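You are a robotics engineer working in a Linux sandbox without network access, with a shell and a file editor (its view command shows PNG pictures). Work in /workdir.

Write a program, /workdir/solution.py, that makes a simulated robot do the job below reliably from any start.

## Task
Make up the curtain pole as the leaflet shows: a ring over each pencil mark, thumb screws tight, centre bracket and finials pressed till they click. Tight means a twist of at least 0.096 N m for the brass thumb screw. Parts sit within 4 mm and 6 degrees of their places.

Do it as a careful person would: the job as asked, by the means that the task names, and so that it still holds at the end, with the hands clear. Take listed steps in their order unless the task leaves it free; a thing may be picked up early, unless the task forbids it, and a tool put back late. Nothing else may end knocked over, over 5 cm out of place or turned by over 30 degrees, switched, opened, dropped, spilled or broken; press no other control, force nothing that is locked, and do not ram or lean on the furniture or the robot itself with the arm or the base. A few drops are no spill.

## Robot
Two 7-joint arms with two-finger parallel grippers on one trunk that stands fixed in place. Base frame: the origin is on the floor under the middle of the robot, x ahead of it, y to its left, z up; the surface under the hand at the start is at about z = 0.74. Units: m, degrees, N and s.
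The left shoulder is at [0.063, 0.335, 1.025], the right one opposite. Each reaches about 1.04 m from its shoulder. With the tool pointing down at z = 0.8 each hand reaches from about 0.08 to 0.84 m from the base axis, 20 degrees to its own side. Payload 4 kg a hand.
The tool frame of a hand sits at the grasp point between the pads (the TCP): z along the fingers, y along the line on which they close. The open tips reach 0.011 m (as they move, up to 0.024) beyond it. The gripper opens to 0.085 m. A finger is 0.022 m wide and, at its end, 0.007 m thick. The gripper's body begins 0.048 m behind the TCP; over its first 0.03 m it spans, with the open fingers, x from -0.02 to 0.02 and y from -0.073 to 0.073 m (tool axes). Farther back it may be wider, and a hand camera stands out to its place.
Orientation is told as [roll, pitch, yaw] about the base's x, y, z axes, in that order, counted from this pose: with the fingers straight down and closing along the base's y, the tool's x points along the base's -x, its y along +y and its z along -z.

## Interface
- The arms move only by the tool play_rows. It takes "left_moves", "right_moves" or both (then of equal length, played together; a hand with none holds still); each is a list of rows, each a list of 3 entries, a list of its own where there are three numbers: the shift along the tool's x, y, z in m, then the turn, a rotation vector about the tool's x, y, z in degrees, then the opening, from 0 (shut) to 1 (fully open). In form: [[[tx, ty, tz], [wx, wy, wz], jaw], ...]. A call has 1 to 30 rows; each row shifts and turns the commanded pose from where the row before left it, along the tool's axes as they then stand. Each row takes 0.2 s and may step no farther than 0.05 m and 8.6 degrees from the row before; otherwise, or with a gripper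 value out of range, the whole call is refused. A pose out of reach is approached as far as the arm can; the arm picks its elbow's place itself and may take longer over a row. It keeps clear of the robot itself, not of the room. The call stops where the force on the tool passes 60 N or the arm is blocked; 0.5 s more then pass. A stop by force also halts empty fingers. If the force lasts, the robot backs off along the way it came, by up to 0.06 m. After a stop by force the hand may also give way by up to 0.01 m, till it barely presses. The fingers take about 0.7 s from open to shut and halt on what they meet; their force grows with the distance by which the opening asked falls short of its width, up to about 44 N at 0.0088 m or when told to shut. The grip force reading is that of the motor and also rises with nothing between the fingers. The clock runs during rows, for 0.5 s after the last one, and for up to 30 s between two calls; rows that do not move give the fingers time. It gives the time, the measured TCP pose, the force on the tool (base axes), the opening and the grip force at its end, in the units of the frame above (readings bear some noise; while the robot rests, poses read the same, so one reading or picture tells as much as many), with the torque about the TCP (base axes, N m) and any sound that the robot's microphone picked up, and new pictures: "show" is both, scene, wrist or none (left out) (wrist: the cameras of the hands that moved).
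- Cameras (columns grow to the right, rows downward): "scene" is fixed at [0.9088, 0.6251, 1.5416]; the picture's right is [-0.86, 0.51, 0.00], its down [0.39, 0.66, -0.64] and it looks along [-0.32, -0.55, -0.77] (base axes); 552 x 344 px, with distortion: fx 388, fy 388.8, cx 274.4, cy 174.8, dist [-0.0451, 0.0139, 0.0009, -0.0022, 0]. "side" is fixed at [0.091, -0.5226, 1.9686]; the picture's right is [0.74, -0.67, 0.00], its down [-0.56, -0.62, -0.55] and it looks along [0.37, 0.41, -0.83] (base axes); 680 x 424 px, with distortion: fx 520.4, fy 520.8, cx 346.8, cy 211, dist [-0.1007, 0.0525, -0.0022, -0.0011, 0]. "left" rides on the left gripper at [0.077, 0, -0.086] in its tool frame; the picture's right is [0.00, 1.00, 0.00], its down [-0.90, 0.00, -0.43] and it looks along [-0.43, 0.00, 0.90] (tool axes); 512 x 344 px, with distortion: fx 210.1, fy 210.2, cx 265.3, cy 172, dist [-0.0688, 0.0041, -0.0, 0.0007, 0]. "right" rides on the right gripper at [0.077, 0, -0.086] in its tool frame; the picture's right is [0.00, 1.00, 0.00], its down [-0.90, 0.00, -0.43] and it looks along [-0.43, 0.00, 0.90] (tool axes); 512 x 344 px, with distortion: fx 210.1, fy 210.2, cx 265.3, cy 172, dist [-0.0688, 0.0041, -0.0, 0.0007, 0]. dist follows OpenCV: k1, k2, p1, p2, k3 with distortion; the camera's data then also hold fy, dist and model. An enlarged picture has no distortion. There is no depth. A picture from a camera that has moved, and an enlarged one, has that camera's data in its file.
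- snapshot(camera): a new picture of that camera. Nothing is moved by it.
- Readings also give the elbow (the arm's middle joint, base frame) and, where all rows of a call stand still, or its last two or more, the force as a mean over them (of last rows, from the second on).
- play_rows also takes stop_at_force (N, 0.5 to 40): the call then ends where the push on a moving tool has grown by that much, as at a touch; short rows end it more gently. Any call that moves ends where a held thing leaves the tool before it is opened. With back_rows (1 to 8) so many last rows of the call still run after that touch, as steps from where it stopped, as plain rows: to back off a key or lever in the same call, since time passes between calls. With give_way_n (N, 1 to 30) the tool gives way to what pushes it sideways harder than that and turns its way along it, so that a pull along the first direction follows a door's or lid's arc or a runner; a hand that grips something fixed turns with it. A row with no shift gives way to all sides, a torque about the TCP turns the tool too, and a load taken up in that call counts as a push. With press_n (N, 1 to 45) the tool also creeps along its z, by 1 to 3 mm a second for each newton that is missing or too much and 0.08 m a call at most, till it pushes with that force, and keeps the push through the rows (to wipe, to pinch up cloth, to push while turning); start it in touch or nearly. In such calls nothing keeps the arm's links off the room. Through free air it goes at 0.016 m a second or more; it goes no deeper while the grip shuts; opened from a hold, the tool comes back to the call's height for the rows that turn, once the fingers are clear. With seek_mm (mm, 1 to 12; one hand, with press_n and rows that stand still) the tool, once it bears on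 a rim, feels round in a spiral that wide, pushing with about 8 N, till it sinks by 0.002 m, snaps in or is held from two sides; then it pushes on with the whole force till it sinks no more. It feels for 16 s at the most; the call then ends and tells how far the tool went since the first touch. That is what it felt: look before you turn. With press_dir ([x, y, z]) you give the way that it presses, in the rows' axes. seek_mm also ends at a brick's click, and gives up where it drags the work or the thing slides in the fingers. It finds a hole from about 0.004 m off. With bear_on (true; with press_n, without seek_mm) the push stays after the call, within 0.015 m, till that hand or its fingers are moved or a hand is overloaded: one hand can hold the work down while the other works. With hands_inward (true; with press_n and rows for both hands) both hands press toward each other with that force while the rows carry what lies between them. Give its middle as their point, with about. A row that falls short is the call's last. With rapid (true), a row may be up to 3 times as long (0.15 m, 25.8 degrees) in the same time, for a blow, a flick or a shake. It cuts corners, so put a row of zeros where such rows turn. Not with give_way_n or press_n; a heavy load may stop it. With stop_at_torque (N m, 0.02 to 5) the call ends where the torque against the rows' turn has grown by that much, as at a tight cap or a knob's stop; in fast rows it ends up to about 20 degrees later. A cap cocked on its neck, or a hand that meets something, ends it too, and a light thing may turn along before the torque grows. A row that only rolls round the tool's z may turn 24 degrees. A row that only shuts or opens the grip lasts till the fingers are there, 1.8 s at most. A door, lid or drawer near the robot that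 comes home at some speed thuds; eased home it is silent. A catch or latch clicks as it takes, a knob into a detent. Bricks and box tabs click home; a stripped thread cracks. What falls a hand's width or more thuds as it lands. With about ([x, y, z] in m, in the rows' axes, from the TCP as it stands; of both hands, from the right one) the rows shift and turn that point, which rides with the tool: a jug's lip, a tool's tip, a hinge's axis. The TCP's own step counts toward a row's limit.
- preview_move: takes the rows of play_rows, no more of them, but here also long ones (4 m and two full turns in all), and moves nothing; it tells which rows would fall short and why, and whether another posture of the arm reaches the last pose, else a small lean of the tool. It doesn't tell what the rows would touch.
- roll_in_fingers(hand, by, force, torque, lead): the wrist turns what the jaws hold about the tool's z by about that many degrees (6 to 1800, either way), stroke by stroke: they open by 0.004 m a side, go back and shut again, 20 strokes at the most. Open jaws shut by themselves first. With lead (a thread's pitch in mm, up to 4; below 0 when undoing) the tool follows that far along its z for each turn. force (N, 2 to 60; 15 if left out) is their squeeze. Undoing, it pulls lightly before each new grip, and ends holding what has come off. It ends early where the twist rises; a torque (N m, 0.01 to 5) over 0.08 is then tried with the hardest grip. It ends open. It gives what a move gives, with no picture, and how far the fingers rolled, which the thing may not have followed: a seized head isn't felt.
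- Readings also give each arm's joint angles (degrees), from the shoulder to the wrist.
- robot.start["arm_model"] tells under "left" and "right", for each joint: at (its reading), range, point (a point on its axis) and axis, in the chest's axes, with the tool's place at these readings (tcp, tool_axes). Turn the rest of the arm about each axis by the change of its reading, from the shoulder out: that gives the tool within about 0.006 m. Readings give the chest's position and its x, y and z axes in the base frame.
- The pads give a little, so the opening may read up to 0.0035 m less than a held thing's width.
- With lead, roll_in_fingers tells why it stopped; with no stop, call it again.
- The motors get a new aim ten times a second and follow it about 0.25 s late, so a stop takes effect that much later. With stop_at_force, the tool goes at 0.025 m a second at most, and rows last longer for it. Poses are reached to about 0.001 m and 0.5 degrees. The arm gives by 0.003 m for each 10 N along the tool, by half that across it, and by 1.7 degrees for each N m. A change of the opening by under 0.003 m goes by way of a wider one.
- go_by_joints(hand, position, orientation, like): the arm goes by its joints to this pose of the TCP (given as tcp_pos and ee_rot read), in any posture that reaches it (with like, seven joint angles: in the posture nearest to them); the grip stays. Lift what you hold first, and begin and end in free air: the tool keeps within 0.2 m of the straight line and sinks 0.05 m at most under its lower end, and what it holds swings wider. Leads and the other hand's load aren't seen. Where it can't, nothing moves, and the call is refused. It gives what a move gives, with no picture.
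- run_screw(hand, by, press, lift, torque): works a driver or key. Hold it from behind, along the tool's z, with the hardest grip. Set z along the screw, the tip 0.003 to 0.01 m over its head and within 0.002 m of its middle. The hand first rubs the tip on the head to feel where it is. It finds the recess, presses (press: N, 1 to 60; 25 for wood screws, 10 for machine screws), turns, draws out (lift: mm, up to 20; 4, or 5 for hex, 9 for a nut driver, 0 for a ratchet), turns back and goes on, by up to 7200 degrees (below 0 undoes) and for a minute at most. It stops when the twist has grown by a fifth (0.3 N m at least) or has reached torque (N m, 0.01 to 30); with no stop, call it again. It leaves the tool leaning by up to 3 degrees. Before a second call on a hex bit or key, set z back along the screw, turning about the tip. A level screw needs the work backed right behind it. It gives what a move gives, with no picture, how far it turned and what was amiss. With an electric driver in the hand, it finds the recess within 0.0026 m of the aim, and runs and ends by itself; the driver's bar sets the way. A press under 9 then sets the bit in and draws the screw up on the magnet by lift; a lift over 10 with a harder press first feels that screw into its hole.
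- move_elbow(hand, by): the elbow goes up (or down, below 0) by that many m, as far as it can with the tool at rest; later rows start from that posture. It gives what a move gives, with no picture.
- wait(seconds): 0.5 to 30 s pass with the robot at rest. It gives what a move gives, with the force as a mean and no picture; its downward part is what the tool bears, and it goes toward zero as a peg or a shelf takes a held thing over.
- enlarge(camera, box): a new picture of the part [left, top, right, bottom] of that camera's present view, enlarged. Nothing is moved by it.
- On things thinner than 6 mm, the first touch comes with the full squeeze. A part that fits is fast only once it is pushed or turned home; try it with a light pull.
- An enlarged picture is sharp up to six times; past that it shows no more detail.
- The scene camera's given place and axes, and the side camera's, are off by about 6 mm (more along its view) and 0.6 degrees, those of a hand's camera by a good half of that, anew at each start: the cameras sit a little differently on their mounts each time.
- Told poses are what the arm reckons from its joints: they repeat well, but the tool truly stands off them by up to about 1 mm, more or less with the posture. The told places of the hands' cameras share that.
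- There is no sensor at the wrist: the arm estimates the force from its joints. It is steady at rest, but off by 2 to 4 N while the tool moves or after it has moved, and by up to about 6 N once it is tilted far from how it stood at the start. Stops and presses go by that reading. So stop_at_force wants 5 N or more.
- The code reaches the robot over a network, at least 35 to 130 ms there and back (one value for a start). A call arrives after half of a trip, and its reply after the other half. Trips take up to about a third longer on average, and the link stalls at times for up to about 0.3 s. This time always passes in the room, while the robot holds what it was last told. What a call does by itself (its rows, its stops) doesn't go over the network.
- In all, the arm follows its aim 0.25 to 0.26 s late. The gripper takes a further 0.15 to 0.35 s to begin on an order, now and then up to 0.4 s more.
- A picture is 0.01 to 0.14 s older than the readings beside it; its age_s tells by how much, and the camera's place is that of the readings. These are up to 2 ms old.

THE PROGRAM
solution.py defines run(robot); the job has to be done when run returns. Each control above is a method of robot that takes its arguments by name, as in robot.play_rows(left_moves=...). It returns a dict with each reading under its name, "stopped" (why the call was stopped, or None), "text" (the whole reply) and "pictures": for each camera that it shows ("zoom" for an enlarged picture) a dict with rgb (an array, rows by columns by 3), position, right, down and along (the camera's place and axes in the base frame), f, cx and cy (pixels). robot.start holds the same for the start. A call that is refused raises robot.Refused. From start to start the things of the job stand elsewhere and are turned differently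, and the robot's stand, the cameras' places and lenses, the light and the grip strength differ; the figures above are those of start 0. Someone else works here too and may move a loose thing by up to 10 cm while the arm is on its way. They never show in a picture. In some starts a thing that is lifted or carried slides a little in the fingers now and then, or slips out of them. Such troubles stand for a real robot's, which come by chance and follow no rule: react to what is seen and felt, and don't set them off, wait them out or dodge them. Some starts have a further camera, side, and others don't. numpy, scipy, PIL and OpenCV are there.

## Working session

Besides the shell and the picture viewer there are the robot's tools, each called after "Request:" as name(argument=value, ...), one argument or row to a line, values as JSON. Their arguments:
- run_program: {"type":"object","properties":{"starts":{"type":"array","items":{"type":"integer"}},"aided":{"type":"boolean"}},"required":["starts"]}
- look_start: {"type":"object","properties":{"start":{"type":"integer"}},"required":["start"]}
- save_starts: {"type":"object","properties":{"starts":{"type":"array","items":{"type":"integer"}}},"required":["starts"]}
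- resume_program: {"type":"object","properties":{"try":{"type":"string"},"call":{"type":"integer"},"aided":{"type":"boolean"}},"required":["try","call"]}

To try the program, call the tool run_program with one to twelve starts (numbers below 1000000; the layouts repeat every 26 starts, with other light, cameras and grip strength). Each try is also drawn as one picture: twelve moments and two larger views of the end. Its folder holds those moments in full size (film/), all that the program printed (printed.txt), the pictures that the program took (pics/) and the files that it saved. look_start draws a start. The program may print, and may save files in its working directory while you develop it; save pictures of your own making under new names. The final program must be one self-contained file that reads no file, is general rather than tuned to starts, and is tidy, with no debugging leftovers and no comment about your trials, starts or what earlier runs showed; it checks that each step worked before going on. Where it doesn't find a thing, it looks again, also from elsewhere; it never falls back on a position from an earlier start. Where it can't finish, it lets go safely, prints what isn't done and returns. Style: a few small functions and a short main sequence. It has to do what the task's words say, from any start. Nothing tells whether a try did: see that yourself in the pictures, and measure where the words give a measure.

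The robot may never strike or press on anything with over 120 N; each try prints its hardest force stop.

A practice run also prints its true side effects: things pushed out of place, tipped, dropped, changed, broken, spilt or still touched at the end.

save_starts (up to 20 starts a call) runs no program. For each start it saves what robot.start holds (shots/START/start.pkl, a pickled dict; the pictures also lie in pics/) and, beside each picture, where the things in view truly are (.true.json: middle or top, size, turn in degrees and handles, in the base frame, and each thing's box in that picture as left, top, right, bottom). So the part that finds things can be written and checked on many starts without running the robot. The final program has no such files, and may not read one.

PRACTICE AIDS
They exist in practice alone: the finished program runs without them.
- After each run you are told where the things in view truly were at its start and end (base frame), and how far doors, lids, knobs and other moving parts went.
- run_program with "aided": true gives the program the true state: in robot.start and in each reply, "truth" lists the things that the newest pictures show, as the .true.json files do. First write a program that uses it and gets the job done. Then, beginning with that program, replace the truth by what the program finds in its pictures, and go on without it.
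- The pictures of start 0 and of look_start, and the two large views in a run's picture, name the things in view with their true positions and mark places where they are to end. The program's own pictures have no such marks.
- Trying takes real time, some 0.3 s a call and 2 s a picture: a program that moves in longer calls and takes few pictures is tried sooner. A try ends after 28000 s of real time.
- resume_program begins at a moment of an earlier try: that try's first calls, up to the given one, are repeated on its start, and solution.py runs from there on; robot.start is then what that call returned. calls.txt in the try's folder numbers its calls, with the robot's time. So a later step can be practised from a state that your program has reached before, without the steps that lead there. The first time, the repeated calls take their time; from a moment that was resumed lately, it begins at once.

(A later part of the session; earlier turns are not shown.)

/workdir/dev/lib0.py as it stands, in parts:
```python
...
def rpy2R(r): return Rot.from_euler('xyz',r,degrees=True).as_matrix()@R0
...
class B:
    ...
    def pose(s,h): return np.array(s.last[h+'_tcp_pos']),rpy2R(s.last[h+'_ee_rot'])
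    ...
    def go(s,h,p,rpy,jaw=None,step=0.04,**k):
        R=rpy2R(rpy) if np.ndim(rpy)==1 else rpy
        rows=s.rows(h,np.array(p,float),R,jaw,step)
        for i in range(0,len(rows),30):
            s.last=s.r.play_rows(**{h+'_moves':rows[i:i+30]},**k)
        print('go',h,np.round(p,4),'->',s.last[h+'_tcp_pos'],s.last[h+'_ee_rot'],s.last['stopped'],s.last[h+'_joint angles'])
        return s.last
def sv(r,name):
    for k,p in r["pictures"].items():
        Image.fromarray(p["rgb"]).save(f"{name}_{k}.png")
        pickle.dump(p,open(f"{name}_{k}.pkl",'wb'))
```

View /workdir/pics/leaf.png

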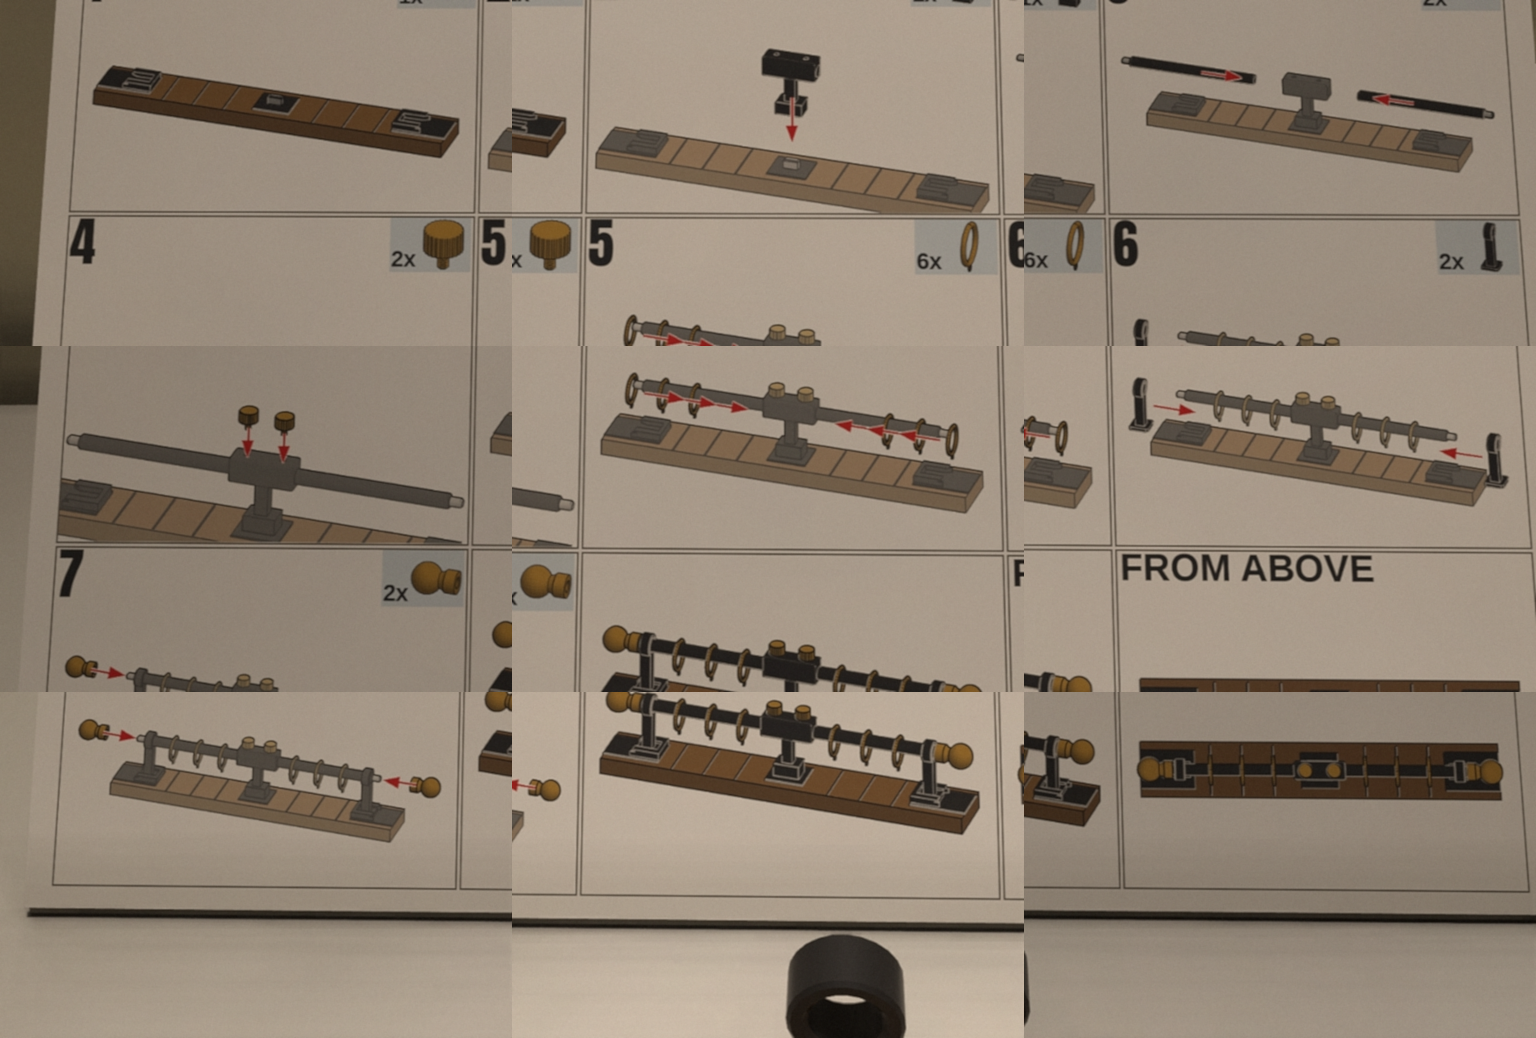

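```bash
cd /workdir; cat > dev/truth.py <<'EOF'
import json,glob,pickle
def truth(s):
    out=[]
    for f in glob.glob(f'/workdir/shots/{s}/pics/*.true.json'):
        for t in json.load(open(f))['things']:
            if not any(o['name']==t['name'] and o['centre']==t['centre'] for o in out): out.append(t)
    return sorted(out,key=lambda t:t['name'])
def start(s): return pickle.load(open(f'/workdir/shots/{s}/start.pkl','rb'))
EOF
cd dev; python3 -c "
from truth import *
short={'oak batten':'BAT','half pole':'P','end bracket':'E','brass curtain ring':'r','centre bracket':'C','brass thumb screw':'S','brass ball finial':'F'}
sizes={}
for s in range(26):
    T=truth(s); st=start(s)
    line=f'{s} n={len(T)} {list(st[\"pictures\"])[-1]} '
    rs=[t for t in T if 'ring' in t['name']]
    for t in T:
        sizes.setdefault(t['name'],set()).add((tuple(t['size']),t['tilt'],tuple(t['foot_top_z'])))
        if 'ring' in t['name'] and t not in (rs[0],rs[-1]): continue
        line+=f\"{short.get(t['name'],t['name'])}({t['centre'][0]:.2f},{t['centre'][1]:.2f},{t['yaw']:.0f}) \"
    print(line)
for k,v in sizes.items(): print(k,v)
"
python3 -c "
from PIL import Image
M=Image.new('RGB',(552*3,344*3))
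for k in range(9): M.paste(Image.open(f'/workdir/shots/{k+1}/pics/000_scene.png'),((k%3)*552,(k//3)*344))
M.save('/workdir/pics/m.png')"
```

```text
0 n=16 side F(0.70,-0.26,-95) F(0.76,-0.28,104) r(0.58,0.44,-91) r(0.58,0.27,-91) S(0.58,0.22,67) S(0.72,0.28,172) C(0.66,-0.43,-133) E(0.85,0.06,-6) E(0.64,-0.22,24) P(0.59,-0.02,-162) P(0.64,-0.01,-162) BAT(0.78,0.09,-91) 
1 n=16 side F(0.57,-0.29,135) F(0.57,-0.41,-113) r(0.56,0.26,-87) r(0.57,0.09,-87) S(0.52,0.32,-86) S(0.76,0.20,111) C(0.66,-0.52,-145) E(0.67,-0.36,57) E(0.69,-0.28,-36) P(0.62,-0.08,-173) P(0.67,-0.08,-173) BAT(0.78,-0.17,91) 
2 n=16 side F(0.65,-0.30,114) F(0.58,-0.27,115) r(0.58,0.33,-88) r(0.59,0.16,-88) S(0.52,0.27,13) S(0.71,0.16,79) C(0.59,-0.49,-66) E(0.68,-0.21,38) E(0.55,-0.11,149) P(0.62,-0.03,179) P(0.67,-0.04,179) BAT(0.81,-0.07,-84) 
3 n=16 side F(0.61,-0.33,-133) F(0.58,-0.27,171) r(0.64,0.21,-86) r(0.65,0.04,-86) S(0.66,0.31,92) S(0.57,0.15,46) C(0.65,-0.63,-55) E(0.62,-0.55,-46) E(0.71,-0.37,-160) P(0.63,-0.12,-177) P(0.68,-0.13,-177) BAT(0.83,-0.23,83) 
4 n=16 side F(0.60,-0.32,77) F(0.65,-0.19,-143) r(0.60,0.42,-90) r(0.60,0.25,-90) S(0.62,0.48,143) S(0.71,0.53,-88) C(0.57,-0.15,131) E(0.66,-0.10,-36) E(0.55,-0.23,175) P(0.62,0.08,153) P(0.66,0.05,153) BAT(0.79,0.05,92) 
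5 n=16 side F(0.64,-0.23,176) F(0.69,-0.41,153) r(0.58,0.35,-86) r(0.59,0.18,-86) S(0.78,0.25,159) S(0.66,0.24,127) C(0.59,-0.43,-66) E(0.78,-0.39,-71) E(0.59,-0.29,87) P(0.57,-0.06,168) P(0.62,-0.07,168) BAT(0.78,-0.05,-77) 
6 n=16 side F(0.86,-0.06,45) F(0.58,-0.52,-48) r(0.58,0.25,-86) r(0.59,0.08,-86) S(0.54,0.35,-81) S(0.73,0.34,57) C(0.60,-0.31,121) E(0.63,-0.44,-92) E(0.67,-0.52,168) P(0.58,-0.08,-173) P(0.63,-0.08,-173) BAT(0.72,-0.12,-90) 
7 n=16 side F(0.69,-0.16,125) F(0.69,-0.26,-3) r(0.59,0.36,-87) r(0.60,0.19,-87) S(0.74,0.29,3) S(0.68,0.45,-105) C(0.77,-0.29,14) E(0.70,0.14,-149) E(0.62,-0.32,90) P(0.57,-0.03,170) P(0.62,-0.04,170) BAT(0.79,0.01,-91) 
8 n=16 side F(0.71,-0.04,138) F(0.68,-0.31,94) r(0.57,0.34,-79) r(0.60,0.18,-79) S(0.76,0.32,81) S(0.73,0.34,-153) C(0.64,-0.20,-77) E(0.70,-0.25,17) E(0.58,-0.17,50) P(0.58,0.00,-180) P(0.63,-0.00,-180) BAT(0.81,0.01,-90) 
9 n=16 side F(0.64,-0.17,-96) F(0.63,-0.38,158) r(0.57,0.37,-81) r(0.59,0.20,-81) S(0.75,0.32,32) S(0.68,-0.01,79) C(0.73,-0.45,108) E(0.55,-0.46,-51) E(0.56,-0.25,63) P(0.57,-0.02,-169) P(0.62,-0.01,-169) BAT(0.81,-0.09,82) 
10 n=16 side F(0.70,-0.25,66) F(0.65,-0.50,34) r(0.61,0.27,-89) r(0.61,0.10,-89) S(0.64,0.35,82) S(0.62,0.05,78) C(0.68,-0.41,164) E(0.77,-0.56,-28) E(0.67,-0.33,120) P(0.66,-0.09,-156) P(0.71,-0.08,-156) BAT(0.86,-0.11,98) 
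11 n=16 side F(0.57,-0.25,-156) F(0.73,-0.32,34) r(0.56,0.32,-80) r(0.59,0.15,-80) S(0.54,0.07,66) S(0.62,0.41,-24) C(0.57,-0.43,-79) E(0.66,-0.58,0) E(0.53,-0.01,25) P(0.58,-0.05,180) P(0.63,-0.05,180) BAT(0.76,-0.03,-76) 
12 n=16 side F(0.65,-0.22,1) F(0.53,-0.42,175) r(0.57,0.32,-94) r(0.55,0.14,-94) S(0.68,0.19,165) S(0.78,0.18,-178) C(0.61,-0.42,126) E(0.65,-0.33,-70) E(0.61,-0.52,-99) P(0.58,-0.08,-170) P(0.63,-0.07,-170) BAT(0.79,-0.14,103) 
13 n=16 side F(0.75,0.06,148) F(0.66,-0.45,41) r(0.67,0.32,-94) r(0.66,0.15,-94) S(0.65,0.37,-74) S(0.63,0.10,173) C(0.73,-0.52,-16) E(0.65,-0.28,-74) E(0.75,-0.38,-126) P(0.70,-0.14,-146) P(0.75,-0.12,-146) BAT(0.89,-0.10,89) 
14 n=16 side F(0.71,-0.03,-146) F(0.68,-0.45,136) r(0.58,0.19,-97) r(0.56,0.02,-97) S(0.67,0.02,-89) S(0.59,0.30,-90) C(0.68,-0.35,98) E(0.69,-0.22,-137) E(0.77,-0.44,-45) P(0.55,-0.20,-177) P(0.61,-0.20,-177) BAT(0.81,-0.09,90) 
15 n=16 side F(0.57,-0.49,149) F(0.57,-0.25,78) r(0.58,0.34,-86) r(0.59,0.17,-86) S(0.66,0.19,105) S(0.69,0.45,-121) C(0.67,-0.48,90) E(0.70,-0.08,-39) E(0.78,-0.38,-89) P(0.57,-0.07,-176) P(0.63,-0.07,-176) BAT(0.82,-0.08,-101) 
16 n=16 side F(0.72,-0.18,85) F(0.55,-0.43,89) r(0.56,0.30,-84) r(0.57,0.13,-84) S(0.75,0.20,-173) S(0.69,-0.05,-178) C(0.69,-0.27,53) E(0.76,-0.46,24) E(0.61,-0.39,-148) P(0.58,-0.10,-174) P(0.63,-0.10,-174) BAT(0.80,-0.12,-89) 
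17 n=16 side F(0.72,-0.26,-150) F(0.57,-0.26,-138) r(0.56,0.38,-83) r(0.58,0.21,-83) S(0.71,0.46,70) S(0.64,0.26,57) C(0.57,-0.47,19) E(0.65,-0.15,33) E(0.55,-0.10,-79) P(0.61,0.06,157) P(0.66,0.03,157) BAT(0.81,0.04,-78) 
18 n=16 side F(0.62,-0.47,-129) F(0.68,-0.30,-91) r(0.60,0.32,-88) r(0.60,0.15,-88) S(0.52,0.26,127) S(0.68,-0.03,57) C(0.55,-0.47,-76) E(0.56,-0.20,40) E(0.62,-0.27,-97) P(0.58,-0.04,178) P(0.63,-0.05,178) BAT(0.81,-0.12,-104) 
19 n=16 side F(0.56,-0.35,-82) F(0.67,-0.43,41) r(0.60,0.36,-92) r(0.60,0.20,-92) S(0.75,0.31,-47) S(0.75,0.26,-113) C(0.65,-0.33,24) E(0.69,-0.23,-164) E(0.54,-0.46,-162) P(0.56,-0.11,-165) P(0.62,-0.10,-165) BAT(0.79,-0.09,-92) 
20 n=16 side F(0.64,-0.36,-129) F(0.73,-0.49,79) r(0.59,0.18,-101) r(0.56,0.02,-101) S(0.62,0.34,-147) S(0.69,0.13,-111) C(0.89,-0.34,148) E(0.71,-0.40,-14) E(0.68,-0.70,-71) P(0.58,-0.19,-146) P(0.63,-0.16,-146) BAT(0.80,-0.01,-100) 
21 n=16 side F(0.71,-0.05,28) F(0.72,-0.34,-11) r(0.58,0.38,-83) r(0.60,0.21,-83) S(0.79,0.38,-120) S(0.71,0.09,30) C(0.64,-0.36,-168) E(0.55,-0.23,-81) E(0.60,-0.51,32) P(0.58,0.00,-171) P(0.64,0.00,-171) BAT(0.81,0.00,-88) 
22 n=16 side F(0.62,-0.14,-8) F(0.55,-0.45,22) r(0.58,0.32,-93) r(0.57,0.15,-93) S(0.54,0.09,-108) S(0.60,0.41,147) C(0.73,-0.31,-31) E(0.73,-0.18,91) E(0.59,-0.30,-69) P(0.68,0.06,-170) P(0.73,0.06,-170) BAT(0.86,-0.06,-87) 
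23 n=16 side F(0.63,-0.27,-60) F(0.69,-0.16,-7) r(0.64,0.36,-101) r(0.61,0.19,-101) S(0.72,0.17,178) S(0.82,0.31,13) C(0.70,-0.59,-79) E(0.65,-0.36,5) E(0.73,-0.33,108) P(0.65,0.04,173) P(0.70,0.03,173) BAT(0.85,-0.04,-89) 
24 n=16 side F(0.66,-0.20,-94) F(0.74,-0.39,-139) r(0.64,0.35,-101) r(0.61,0.19,-101) S(0.69,0.10,2) S(0.57,0.06,-72) C(0.80,-0.47,-171) E(0.70,-0.47,135) E(0.75,-0.14,87) P(0.63,-0.04,177) P(0.69,-0.05,177) BAT(0.86,-0.01,99) 
25 n=16 side F(0.75,-0.33,12) F(0.68,-0.20,7) r(0.58,0.36,-87) r(0.59,0.19,-87) S(0.66,0.13,-166) S(0.72,0.38,-146) C(0.55,-0.32,-113) E(0.57,-0.45,-164) E(0.67,-0.03,110) P(0.55,0.00,177) P(0.61,-0.01,177) BAT(0.78,-0.03,-86) 
brass ball finial {((0.033, 0.033, 0.05), 0, (0.74, 0.789))}
brass curtain ring {((0.005, 0.043, 0.049), 0, (0.754, 0.803))}
brass thumb screw {((0.02, 0.02, 0.022), 180, (0.74, 0.762)), ((0.02, 0.02, 0.022), 0, (0.74, 0.763)), ((0.02, 0.02, 0.022), 0, (0.74, 0.762))}
centre bracket {((0.072, 0.026, 0.082), 0, (0.74, 0.822))}
end bracket {((0.03, 0.03, 0.079), 0, (0.74, 0.819))}
half pole {((0.016, 0.016, 0.216), 90, (0.755, 0.773))}
oak batten {((0.5, 0.075, 0.036), 0, (0.74, 0.776))}
```

View /workdir/pics/m.png

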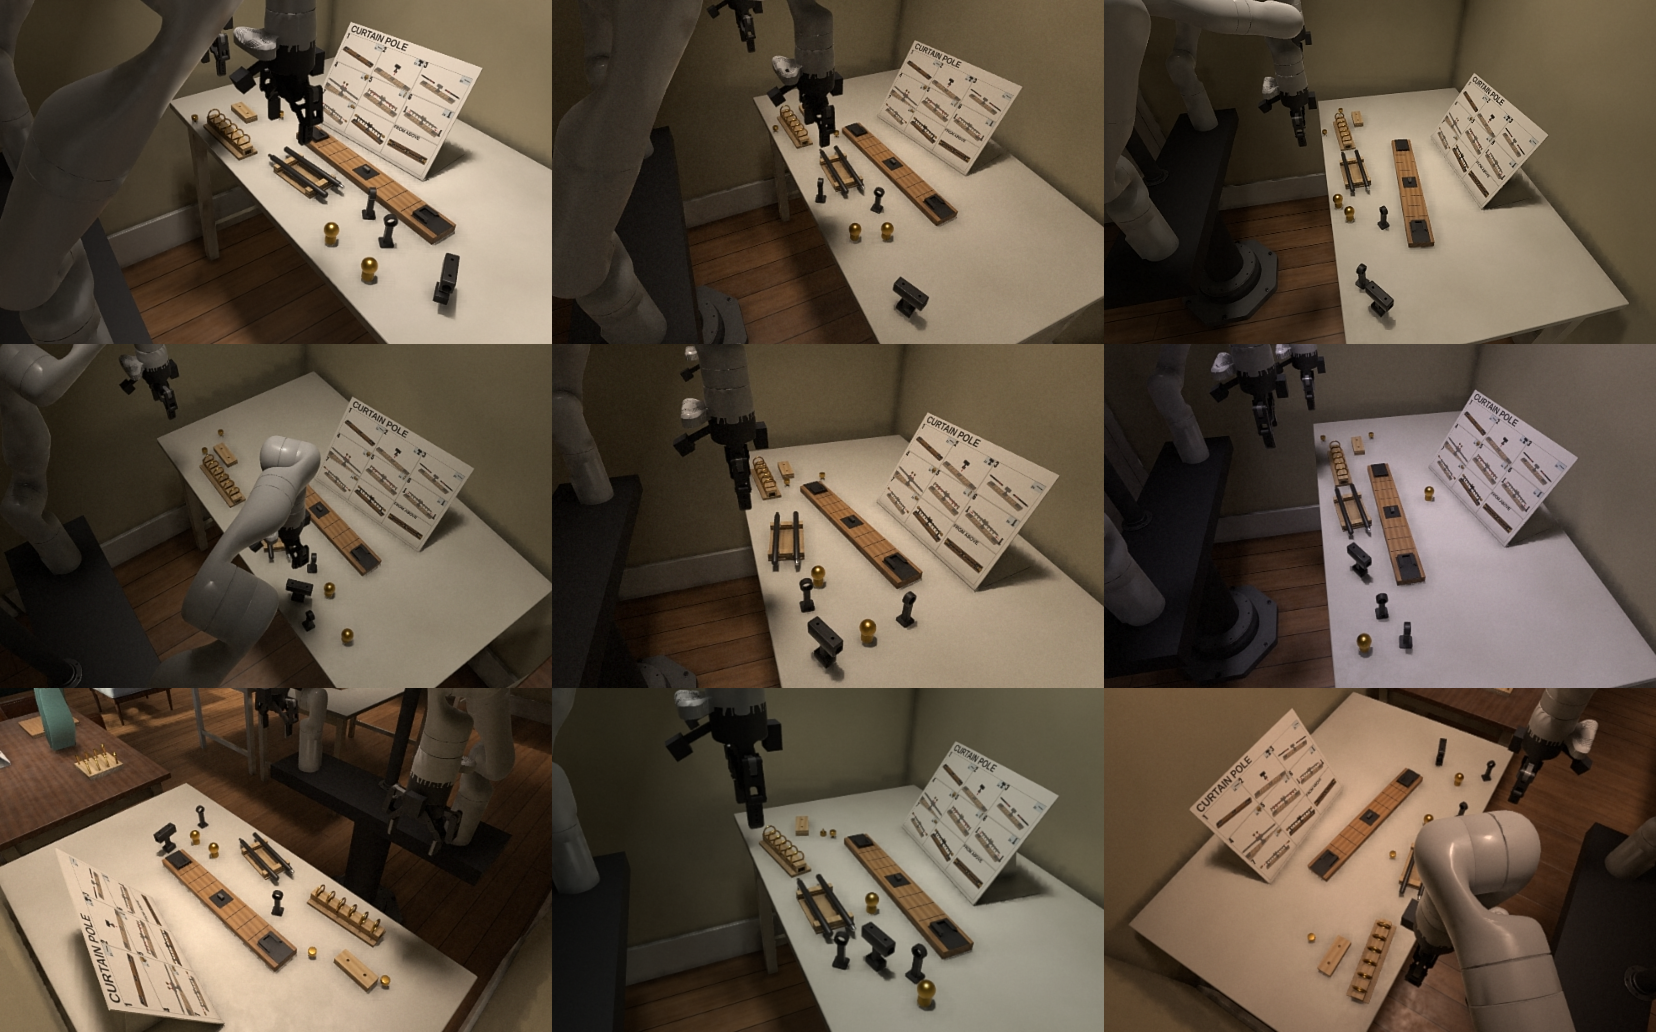

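```bash
cd /workdir/dev; python3 -c "
from truth import *
for s in range(26):
    print(s,[(t['tilt'],t['centre'],t['foot_top_z']) for t in truth(s) if 'screw' in t['name']], start(s)['left_tcp_pos'], start(s)['right_tcp_pos'], start(s)['right_ee_rot'], start(s)['chest position'])
"
cd /workdir; cat dev/lib0.py > solution.py; cat >> solution.py <<'EOF'
def proj(p,X):
    d=np.array(X)-p['position']; z=d@p['along']
    return np.array([p['cx']+p['f']*(d@p['right'])/z,p['cy']+p['f']*(d@p['down'])/z]),z
def view(b,h,X,rpy,dist,size,name,back=0.0):
    R=rpy2R(rpy)
    al=R@np.array([-0.43+back,0,0.903]); al/=np.linalg.norm(al)
    cam=np.array(X)-al*dist
    p=cam-R@np.array([0.077,0,-0.086])
    cur=b.pose(h)[0]
    b.go(h,[cur[0],cur[1],max(cur[2],0.95)],b.pose(h)[1])
    b.go(h,[p[0],p[1],max(p[2],0.95)],rpy)
    b.go(h,p,rpy)
    pic=b.r.snapshot(camera=h)['pictures'][h]
    uv,z=proj(pic,X); w=size/z*pic['f']/2
    sv(b.r.enlarge(camera=h,box=[int(uv[0]-w*1.5),int(uv[1]-w),int(uv[0]+w*1.5),int(uv[1]+w)]),name)
def run(robot):
    b=B(robot)
    T={}
    view(b,'right',[0.661,-0.435,0.781],[0,0,-43],0.25,0.11,'cb_top',0.3)
    view(b,'right',[0.661,-0.435,0.781],[0,-40,-43],0.25,0.11,'cb_side',0.2)
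    view(b,'right',[0.661,-0.435,0.781],[0,-40,47],0.25,0.11,'cb_end',0.2)
    view(b,'right',[0.644,-0.224,0.779],[0,-40,24],0.25,0.10,'eb_a',0.2)
    view(b,'right',[0.644,-0.224,0.779],[0,-40,-66],0.25,0.10,'eb_b',0.2)
    view(b,'right',[0.764,-0.284,0.765],[0,-40,-20],0.25,0.07,'fin',0.2)
    view(b,'right',[0.779,-0.12,0.77],[0,0,0],0.22,0.10,'shoe_top',0.3)
    view(b,'right',[0.779,-0.12,0.77],[0,-35,89],0.22,0.08,'shoe_end',0.2)
    view(b,'right',[0.783,0.087,0.77],[0,0,0],0.22,0.07,'ten_top',0.3)
    view(b,'right',[0.783,0.087,0.77],[0,-35,0],0.22,0.07,'ten_side',0.2)
    view(b,'right',[0.61,-0.015,0.76],[0,0,18],0.3,0.17,'poles',0.3)
    b.go('right',[0.5,-0.35,1.05],[0,0,0])
    view(b,'left',[0.716,0.28,0.751],[0,-40,0],0.25,0.05,'screw',0.2)
    view(b,'left',[0.584,0.36,0.778],[0,0,0],0.3,0.16,'rings_top',0.3)
    view(b,'left',[0.585,0.444,0.778],[0,-35,-80],0.25,0.08,'rings_end',0.2)
    view(b,'left',[0.585,0.444,0.778],[0,-35,0],0.25,0.08,'rings_side',0.2)
    view(b,'left',[0.68,0.42,0.75],[0,0,0],0.25,0.1,'block',0.3)
EOF
```

```text
0 [(0, [0.578, 0.217, 0.751], [0.74, 0.763]), (0, [0.716, 0.28, 0.751], [0.74, 0.763])] [0.5557, 0.3925, 0.9904] [0.5153, -0.1721, 0.9884] [0.0, 0.0, 0.0] [-0.0002, -0.0, 1.0247]
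1 [(0, [0.524, 0.323, 0.751], [0.74, 0.763]), (0, [0.757, 0.204, 0.751], [0.74, 0.763])] [0.5239, 0.1444, 0.9907] [0.4678, -0.2758, 1.0505] [0.1, 0.0, -0.1] [-0.0001, 0.0, 1.0247]
2 [(0, [0.524, 0.27, 0.751], [0.74, 0.763]), (0, [0.714, 0.156, 0.751], [0.74, 0.763])] [0.4704, 0.2709, 1.0737] [0.5128, -0.1793, 1.0338] [0.0, 0.0, 0.0] [0.0001, 0.0001, 1.0248]
3 [(0, [0.655, 0.31, 0.751], [0.74, 0.763]), (0, [0.57, 0.148, 0.751], [0.74, 0.763])] [0.5158, 0.1726, 1.0315] [0.5077, -0.1936, 0.9862] [0.0, 0.0, 0.0] [-0.0, -0.0001, 1.0249]
4 [(0, [0.618, 0.484, 0.751], [0.74, 0.763]), (0, [0.71, 0.531, 0.751], [0.74, 0.763])] [0.4874, 0.3942, 1.0842] [0.527, -0.1318, 1.0147] [0.1, 0.0, 0.0] [0.0001, 0.0001, 1.0247]
5 [(0, [0.781, 0.247, 0.751], [0.74, 0.763]), (0, [0.656, 0.236, 0.751], [0.74, 0.763])] [0.4898, 0.2361, 1.0145] [0.4948, -0.2241, 1.0064] [0.0, -0.1, 0.0] [-0.0002, 0.0001, 1.0245]
6 [(0, [0.541, 0.351, 0.751], [0.74, 0.763]), (0, [0.732, 0.34, 0.751], [0.74, 0.763])] [0.5205, 0.1562, 1.01] [0.4321, -0.1555, 1.0899] [0.1, 0.1, -0.1] [-0.0, 0.0001, 1.0249]
7 [(0, [0.738, 0.289, 0.751], [0.74, 0.763]), (0, [0.678, 0.453, 0.751], [0.74, 0.763])] [0.5445, 0.3616, 1.0366] [0.4379, -0.1397, 1.08] [0.0, 0.0, 0.0] [0.0, 0.0001, 1.0249]
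8 [(0, [0.758, 0.316, 0.751], [0.74, 0.763]), (180, [0.735, 0.338, 0.751], [0.74, 0.762])] [0.4863, 0.3098, 1.0177] [0.4409, -0.1299, 1.084] [0.0, 0.0, 0.0] [0.0001, -0.0, 1.0248]
9 [(0, [0.749, 0.321, 0.751], [0.74, 0.763]), (0, [0.684, -0.011, 0.751], [0.74, 0.763])] [0.4614, 0.2869, 1.0712] [0.4434, -0.1237, 1.088] [-0.1, 0.0, 0.1] [-0.0, 0.0001, 1.0248]
10 [(0, [0.635, 0.351, 0.751], [0.74, 0.763]), (0, [0.62, 0.05, 0.751], [0.74, 0.763])] [0.5213, 0.1544, 0.985] [0.4887, -0.2394, 1.0307] [0.0, -0.1, -0.1] [-0.0001, -0.0003, 1.0248]
11 [(0, [0.541, 0.074, 0.751], [0.74, 0.762]), (0, [0.617, 0.415, 0.751], [0.74, 0.763])] [0.434, 0.1524, 1.0522] [0.5162, -0.1699, 1.0376] [0.0, 0.0, 0.0] [0.0001, -0.0001, 1.0248]
12 [(0, [0.678, 0.193, 0.751], [0.74, 0.763]), (0, [0.775, 0.183, 0.751], [0.74, 0.763])] [0.4322, 0.1587, 1.0931] [0.4996, -0.2139, 1.0055] [0.0, 0.0, 0.0] [-0.0001, -0.0001, 1.0249]
13 [(0, [0.653, 0.374, 0.751], [0.74, 0.763]), (0, [0.627, 0.098, 0.751], [0.74, 0.763])] [0.4994, 0.2148, 1.0154] [0.4822, -0.2511, 1.0197] [0.0, 0.0, 0.0] [-0.0, -0.0, 1.0248]
14 [(0, [0.674, 0.021, 0.751], [0.74, 0.763]), (0, [0.59, 0.298, 0.751], [0.74, 0.763])] [0.5291, 0.1247, 1.0268] [0.4812, -0.2544, 1.0831] [0.0, -0.1, -0.1] [-0.0002, -0.0001, 1.0248]
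15 [(0, [0.656, 0.19, 0.751], [0.74, 0.763]), (0, [0.685, 0.452, 0.751], [0.74, 0.763])] [0.4723, 0.2687, 1.0542] [0.436, -0.1455, 1.0795] [0.0, 0.0, -0.1] [-0.0002, 0.0, 1.0249]
16 [(0, [0.747, 0.202, 0.751], [0.74, 0.763]), (0, [0.686, -0.049, 0.751], [0.74, 0.763])] [0.4964, 0.221, 1.0456] [0.4333, -0.1548, 1.0905] [0.0, -0.1, 0.0] [-0.0, -0.0, 1.0249]
17 [(0, [0.715, 0.458, 0.751], [0.74, 0.763]), (0, [0.642, 0.264, 0.751], [0.74, 0.763])] [0.4702, 0.2732, 1.0563] [0.5185, -0.1605, 1.0153] [0.2, 0.0, 0.1] [0.0002, 0.0, 1.0249]
18 [(0, [0.521, 0.258, 0.751], [0.74, 0.763]), (0, [0.682, -0.025, 0.751], [0.74, 0.763])] [0.435, 0.1491, 1.0787] [0.5218, -0.1521, 1.0381] [-0.1, 0.0, -0.1] [-0.0, -0.0001, 1.0248]
19 [(0, [0.749, 0.313, 0.751], [0.74, 0.763]), (0, [0.754, 0.264, 0.751], [0.74, 0.763])] [0.4684, 0.2746, 1.058] [0.4185, -0.1909, 1.0918] [0.0, 0.0, -0.2] [0.0001, 0.0001, 1.0249]
20 [(0, [0.62, 0.345, 0.751], [0.74, 0.763]), (0, [0.689, 0.129, 0.751], [0.74, 0.763])] [0.442, 0.1277, 1.0438] [0.4851, -0.2451, 1.0293] [0.0, 0.0, -0.1] [0.0002, 0.0001, 1.0248]
21 [(0, [0.787, 0.377, 0.751], [0.74, 0.763]), (0, [0.712, 0.094, 0.751], [0.74, 0.763])] [0.47, 0.2731, 1.0815] [0.4378, -0.1395, 1.0436] [0.0, -0.1, 0.1] [-0.0002, -0.0001, 1.0248]
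22 [(0, [0.535, 0.088, 0.751], [0.74, 0.763]), (0, [0.605, 0.413, 0.751], [0.74, 0.763])] [0.4848, 0.2452, 1.0531] [0.4855, -0.2451, 1.0701] [0.0, -0.1, -0.1] [0.0, -0.0001, 1.0249]
23 [(0, [0.72, 0.165, 0.751], [0.74, 0.763]), (0, [0.822, 0.307, 0.751], [0.74, 0.763])] [0.4907, 0.2336, 0.9986] [0.5088, -0.1918, 1.0362] [0.0, 0.0, 0.0] [-0.0002, 0.0001, 1.0249]
24 [(0, [0.692, 0.101, 0.751], [0.74, 0.763]), (0, [0.568, 0.064, 0.751], [0.74, 0.763])] [0.4889, 0.2381, 0.9877] [0.4353, -0.148, 1.067] [0.1, -0.1, -0.1] [0.0001, 0.0, 1.0248]
25 [(0, [0.659, 0.131, 0.751], [0.74, 0.763]), (0, [0.725, 0.383, 0.751], [0.74, 0.763])] [0.4695, 0.2749, 1.026] [0.4982, -0.2164, 1.026] [0.0, 0.0, -0.1] [0.0, -0.0002, 1.0245]
```

Request:
run_program(
  starts=[0],
  aided=true,
)

```text
start 0: the program ran to its end; ended at 74 s after 81 calls; force stops 0; side effects: none; picture: runs/006_start0/film.png
truly, at the start (base frame, m): oak batten middle [0.783, 0.087, 0.758], turned -91.0 degrees; half pole middle [0.586, -0.022, 0.764], turned -162.0 degrees; end bracket middle [0.855, 0.058, 0.779], turned -6.0 degrees; half pole middle [0.637, -0.011, 0.764], turned -162.0 degrees; end bracket middle [0.644, -0.224, 0.779], turned 24.0 degrees; brass curtain ring middle [0.585, 0.444, 0.778], turned -91.0 degrees; brass curtain ring middle [0.584, 0.41, 0.778], turned -91.0 degrees; brass curtain ring middle [0.584, 0.376, 0.778], turned -91.0 degrees; brass curtain ring middle [0.583, 0.342, 0.778], turned -91.0 degrees; brass curtain ring middle [0.583, 0.308, 0.778], turned -91.0 degrees; brass curtain ring middle [0.582, 0.274, 0.778], turned -91.0 degrees; centre bracket middle [0.661, -0.435, 0.781], turned -133.0 degrees; brass thumb screw middle [0.578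, 0.217, 0.751], turned 67.0 degrees; brass ball finial middle [0.704, -0.262, 0.765], turned -95.0 degrees; brass thumb screw middle [0.716, 0.28, 0.751], turned 172.0 degrees; brass ball finial middle [0.764, -0.284, 0.765], turned 104.0 degrees
truly, at the end (base frame, m): oak batten middle [0.783, 0.087, 0.758], turned -91.0 degrees; half pole middle [0.586, -0.022, 0.764], turned -162.0 degrees; end bracket middle [0.855, 0.058, 0.779], turned -6.0 degrees; half pole middle [0.637, -0.011, 0.764], turned -162.0 degrees; end bracket middle [0.644, -0.224, 0.779], turned 24.0 degrees; brass curtain ring middle [0.585, 0.444, 0.778], turned -91.0 degrees; brass curtain ring middle [0.584, 0.41, 0.778], turned -91.0 degrees; brass curtain ring middle [0.584, 0.376, 0.778], turned -91.0 degrees; brass curtain ring middle [0.583, 0.342, 0.778], turned -91.0 degrees; brass curtain ring middle [0.583, 0.308, 0.778], turned -91.0 degrees; brass curtain ring middle [0.582, 0.274, 0.778], turned -91.0 degrees; centre bracket middle [0.661, -0.435, 0.781], turned -133.0 degrees; brass thumb screw middle [0.578, 0.217, 0.751], turned 67.0 degrees; brass ball finial middle [0.704, -0.262, 0.765], turned -95.0 degrees; brass thumb screw middle [0.716, 0.28, 0.751], turned 172.0 degrees; brass ball finial middle [0.764, -0.284, 0.765], turned 104.0 degrees
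 None [18.8, 82.6, -95.8, 52.9, 120.6, 87.5, 109.8]
go right [0.7293 0.0873 0.95  ] -> [0.7283, 0.0871, 0.9494] [0.1, -34.9, 0.0] None [20.5, 77.5, -97.6, 48.1, 118.0, 90.3, 114.2]
go right [ 0.6426 -0.0044  0.9709] -> [0.643, -0.0039, 0.9712] [0.1, -0.3, 17.9] None [18.8, 72.8, -105.9, 26.6, 96.4, 112.1, 151.3]
go right [ 0.6426 -0.0044  0.9709] -> [0.6424, -0.0046, 0.9711] [0.0, -0.2, 17.8] None [18.7, 72.8, -105.9, 26.7, 96.4, 112.3, 151.2]
go right [ 0.5  -0.35  1.05] -> [0.5015, -0.3492, 1.0517] [-0.4, 0.1, 0.1] None [-44.0, 50.8, -97.3, 81.3, 51.8, 101.5, 136.4]
go left [0.5558 0.3928 0.9904] -> [0.5558, 0.3928, 0.9905] [0.1, -0.1, -0.1] None [28.7, 40.1, 67.1, 80.9, -36.7, 82.7, -142.1]
go left [0.6273 0.28   0.95  ] -> [0.6271, 0.2797, 0.9502] [0.0, -40.0, -0.1] None [50.6, 31.7, 61.4, 116.4, -84.8, 25.1, -109.5]
go left [0.6273 0.28   0.8805] -> [0.6276, 0.2803, 0.8802] [0.0, -40.0, -0.1] None [47.6, 42.5, 59.6, 120.7, -111.6, 31.3, -87.3]
go left [0.6276 0.2803 0.95  ] -> [0.6273, 0.2801, 0.9498] [0.0, -40.0, -0.1] None [50.8, 32.0, 61.9, 116.4, -85.1, 25.5, -109.2]
go left [0.6183 0.36   0.9889] -> [0.6174, 0.3596, 0.9888] [0.0, 0.1, 0.5] None [26.2, 48.0, 67.4, 66.7, -43.3, 90.2, -148.7]
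go left [0.6183 0.36   0.9889] -> [0.6184, 0.361, 0.9892] [-0.1, 0.1, 0.0] None [25.9, 48.0, 67.3, 66.4, -43.3, 90.4, -148.2]
go left [0.6184 0.361  0.9892] -> [0.6185, 0.3609, 0.9893] [-0.1, 0.1, 0.0] None [25.9, 48.0, 67.3, 66.4, -43.3, 90.3, -148.2]
go left [0.5716 0.5199 0.95  ] -> [0.572, 0.5198, 0.9501] [0.1, -34.9, -80.5] None [-20.9, 50.2, 36.5, 63.6, -52.7, 99.6, -43.8]
go left [0.5716 0.5199 0.9148] -> [0.5721, 0.5199, 0.9158] [0.2, -35.0, -79.9] None [-20.8, 52.0, 35.8, 66.9, -53.3, 95.7, -41.2]
go left [0.5721 0.5199 0.95  ] -> [0.5723, 0.5197, 0.9495] [0.1, -34.7, -79.7] None [-20.3, 50.1, 37.6, 64.4, -53.3, 99.4, -43.8]
go left [0.5079 0.444  0.95  ] -> [0.5075, 0.4445, 0.9501] [-0.1, -35.1, 0.1] None [22.4, 15.4, 55.5, 128.2, -73.5, 30.0, -89.0]
go left [0.5079 0.444  0.9148] -> [0.5077, 0.4439, 0.9143] [-0.2, -35.0, 0.1] None [15.2, 20.4, 48.6, 131.1, -89.0, 30.4, -73.4]
go left [0.5077 0.4439 0.95  ] -> [0.5082, 0.4435, 0.9503] [-0.3, -35.1, 0.2] None [23.8, 16.0, 57.5, 128.1, -74.0, 31.0, -88.8]
go left [0.7214 0.42   0.95  ] -> [0.7213, 0.4198, 0.9499] [0.1, 0.3, -0.3] None [5.4, 61.9, 58.8, 32.8, -49.6, 98.7, -157.1]
go left [0.7214 0.42   0.9114] -> [0.7217, 0.4198, 0.9094] [-0.1, 0.1, 0.1] None [7.4, 63.3, 58.2, 39.5, -49.5, 92.8, -154.7]
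```

```bash
cd /workdir; cat > dev/mont.py <<'EOF'
import sys
from PIL import Image, ImageDraw
import numpy as np
def mont(files,out,cols=3,gamma=0.7,rot=0,scale=1.0):
    ims=[Image.open(f).convert('RGB') for f in files]
    ims=[i.resize((int(i.size[0]*scale),int(i.size[1]*scale)),Image.LANCZOS) for i in ims]
    w=max(i.size[0] for i in ims);h=max(i.size[1] for i in ims)
    M=Image.new('RGB',(cols*w,((len(ims)+cols-1)//cols)*h))
    for k,(i,f) in enumerate(zip(ims,files)):
        i=Image.fromarray((255*(np.array(i)/255.)**gamma).astype(np.uint8)).rotate(rot)
        ImageDraw.Draw(i).text((3,3),f.split('/')[-1],fill=(255,0,255))
        M.paste(i,((k%cols)*w,(k//cols)*h))
    M.save(out)
if __name__=='__main__':
    import argparse
    a=argparse.ArgumentParser();a.add_argument('f',nargs='+');a.add_argument('-c',type=int,default=3);a.add_argument('-g',type=float,default=0.7);a.add_argument('-r',type=int,default=0);a.add_argument('-s',type=float,default=1);a.add_argument('-o',default='/workdir/pics/m.png')
    a=a.parse_args(); mont(a.f,a.o,a.c,a.g,a.r,a.s)
EOF
cd runs/006_start0; python3 /workdir/dev/mont.py -r 180 -g 0.6 cb_top_zoom.png cb_side_zoom.png cb_end_zoom.png eb_a_zoom.png eb_b_zoom.png fin_zoom.png shoe_top_zoom.png shoe_end_zoom.png ten_top_zoom.png;  python3 /workdir/dev/mont.py -r 180 -g 0.6 -o /workdir/pics/m2.png ten_side_zoom.png poles_zoom.png screw_zoom.png rings_*zoom.png block_zoom.png; head -30 printed.txt
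```

```text
go right [ 0.5153 -0.1721  0.9884] -> [0.5153, -0.1721, 0.9884] [0.0, 0.0, 0.0] None [-7.2, 32.8, -44.0, 82.1, 23.0, 74.3, 141.5]
go right [ 0.6913 -0.4632  0.95  ] -> [0.6912, -0.4629, 0.9492] [-0.1, 0.2, -43.0] None [-20.6, 54.9, -28.4, 41.2, 22.9, 87.9, 139.4]
go right [ 0.6913 -0.4632  0.9424] -> [0.6915, -0.463, 0.943] [-0.1, 0.1, -43.0] None [-20.8, 55.0, -28.4, 42.3, 23.0, 86.7, 139.2]
go right [ 0.6915 -0.463   0.95  ] -> [0.6915, -0.4632, 0.9496] [0.0, 0.0, -43.0] None [-20.8, 54.7, -28.4, 41.6, 22.9, 87.4, 139.3]
go right [ 0.5961 -0.3745  0.95  ] -> [0.5957, -0.3742, 0.9502] [0.1, -40.2, -43.0] None [20.6, 24.7, 10.2, 110.0, 56.5, 34.0, 79.6]
go right [ 0.5961 -0.3745  0.9105] -> [0.5956, -0.3742, 0.9095] [-0.1, -40.0, -43.0] None [22.8, 29.3, 13.4, 112.6, 62.9, 29.0, 70.5]
go right [ 0.5956 -0.3742  0.95  ] -> [0.596, -0.3744, 0.9505] [-0.1, -40.0, -43.1] None [19.9, 24.7, 9.3, 109.6, 56.1, 34.5, 80.2]
go right [ 0.6005 -0.4999  0.95  ] -> [0.6, -0.4755, 0.9502] [-0.1, -40.2, 28.9] None [-67.7, 91.3, -121.0, 101.4, 88.6, 80.6, 174.8]
go right [ 0.6005 -0.4999  0.9105] -> [0.6002, -0.4755, 0.9501] [-0.1, -40.2, 29.4] None [-67.6, 91.3, -121.1, 101.0, 88.3, 80.6, 175.6]
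go right [ 0.6002 -0.4755  0.9501] -> [0.6001, -0.4754, 0.9501] [-0.1, -40.2, 29.4] None [-67.6, 91.3, -121.1, 101.0, 88.3, 80.6, 175.6]
go right [ 0.5629 -0.2601  0.95  ] -> [0.5638, -0.2596, 0.9499] [-0.1, -40.0, 23.9] None [-46.4, 80.0, -114.0, 122.1, 101.1, 81.2, 125.0]
go right [ 0.5629 -0.2601  0.9085] -> [0.562, -0.2598, 0.9082] [0.2, -40.1, 23.9] None [-46.7, 84.6, -109.7, 125.4, 107.2, 80.1, 123.4]
go right [ 0.562  -0.2598  0.95  ] -> [0.5622, -0.2596, 0.9508] [0.1, -40.0, 23.9] None [-46.5, 79.9, -114.2, 122.2, 100.8, 81.2, 125.1]
go right [ 0.6079 -0.1429  0.95  ] -> [0.6086, -0.1437, 0.95] [0.2, -39.9, -66.3] None [15.5, 57.9, -54.8, 65.4, 75.1, 104.0, 48.9]
go right [ 0.6079 -0.1429  0.9085] -> [0.6076, -0.143, 0.9083] [-0.3, -40.3, -65.4] None [15.7, 60.6, -53.1, 68.3, 75.8, 100.7, 45.6]
go right [ 0.6076 -0.143   0.95  ] -> [0.6074, -0.1429, 0.9502] [-0.3, -40.1, -65.4] None [16.1, 57.2, -53.3, 65.7, 74.1, 103.2, 49.6]
go right [ 0.6806 -0.2537  0.95  ] -> [0.6805, -0.2544, 0.9494] [0.1, -40.2, -20.3] None [-18.4, 48.0, -64.1, 97.6, 91.5, 65.3, 81.1]
go right [ 0.6806 -0.2537  0.8945] -> [0.6807, -0.2533, 0.8949] [0.2, -39.9, -20.0] None [-16.9, 52.7, -60.5, 100.7, 98.3, 63.4, 74.3]
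go right [ 0.6807 -0.2533  0.95  ] -> [0.6807, -0.2537, 0.9504] [0.3, -39.7, -20.1] None [-18.8, 48.0, -64.5, 97.2, 90.9, 64.9, 82.1]
go right [ 0.8247 -0.12    0.95  ] -> [0.7868, -0.1547, 0.949] [-1.5, -10.2, -4.7] None [15.4, 72.5, -67.3, 1.9, 72.0, 97.8, 159.1]
go right [ 0.8247 -0.12    0.9018] -> [0.7873, -0.1534, 0.9475] [-1.6, -10.3, -4.7] None [15.7, 72.7, -67.2, 1.4, 72.1, 97.7, 159.3]
go right [ 0.7873 -0.1534  0.95  ] -> [0.7871, -0.1535, 0.9498] [-1.6, -10.4, -4.7] None [15.8, 72.5, -67.2, 1.1, 72.1, 97.9, 159.4]
go right [ 0.7781 -0.1744  0.95  ] -> [0.7835, -0.1619, 0.9501] [4.5, -18.8, 28.6] None [-7.3, 75.3, -101.1, 39.0, 86.2, 89.3, 175.5]
go right [ 0.7781 -0.1744  0.8872] -> [0.7834, -0.1614, 0.9498] [4.6, -19.1, 29.0] None [-6.8, 77.7, -109.0, 39.5, 93.7, 92.2, 175.5]
go right [ 0.7834 -0.1614  0.95  ] -> [0.7831, -0.1619, 0.9497] [4.6, -19.1, 28.9] None [-6.9, 77.7, -108.9, 39.7, 93.7, 92.1, 175.4]
go right [0.8287 0.087  0.95  ] -> [0.7921, -0.1035, 0.9497] [4.3, -14.8, 21.8] None [8.3, 74.6, -103.1, 17.3, 94.7, 93.5, 175.6]
go right [0.8287 0.087  0.9018] -> [0.7919, -0.0939, 0.9464] [4.0, -14.4, 20.5] None [10.6, 74.6, -102.1, 14.5, 95.1, 93.3, 174.9]
go right [ 0.7919 -0.0939  0.95  ] -> [0.7919, -0.0934, 0.95] [4.0, -14.4, 20.5] None [11.1, 74.2, -102.0, 13.4, 95.1, 93.5, 175.5]
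go right [0.7286 0.087  0.95  ] -> [0.7282, 0.0868, 0.9505] [0.1, -34.8, 0.2] None [20.4, 77.6, -98.1, 48.1, 118.3, 90.5, 114.6]
go right [0.7286 0.087  0.8872] -> [0.7293, 0.0873, 0.8875] [0.0, -34.9, 0.1] None [18.8, 82.6, -95.8, 52.9, 120.6, 87.5, 109.8]
```

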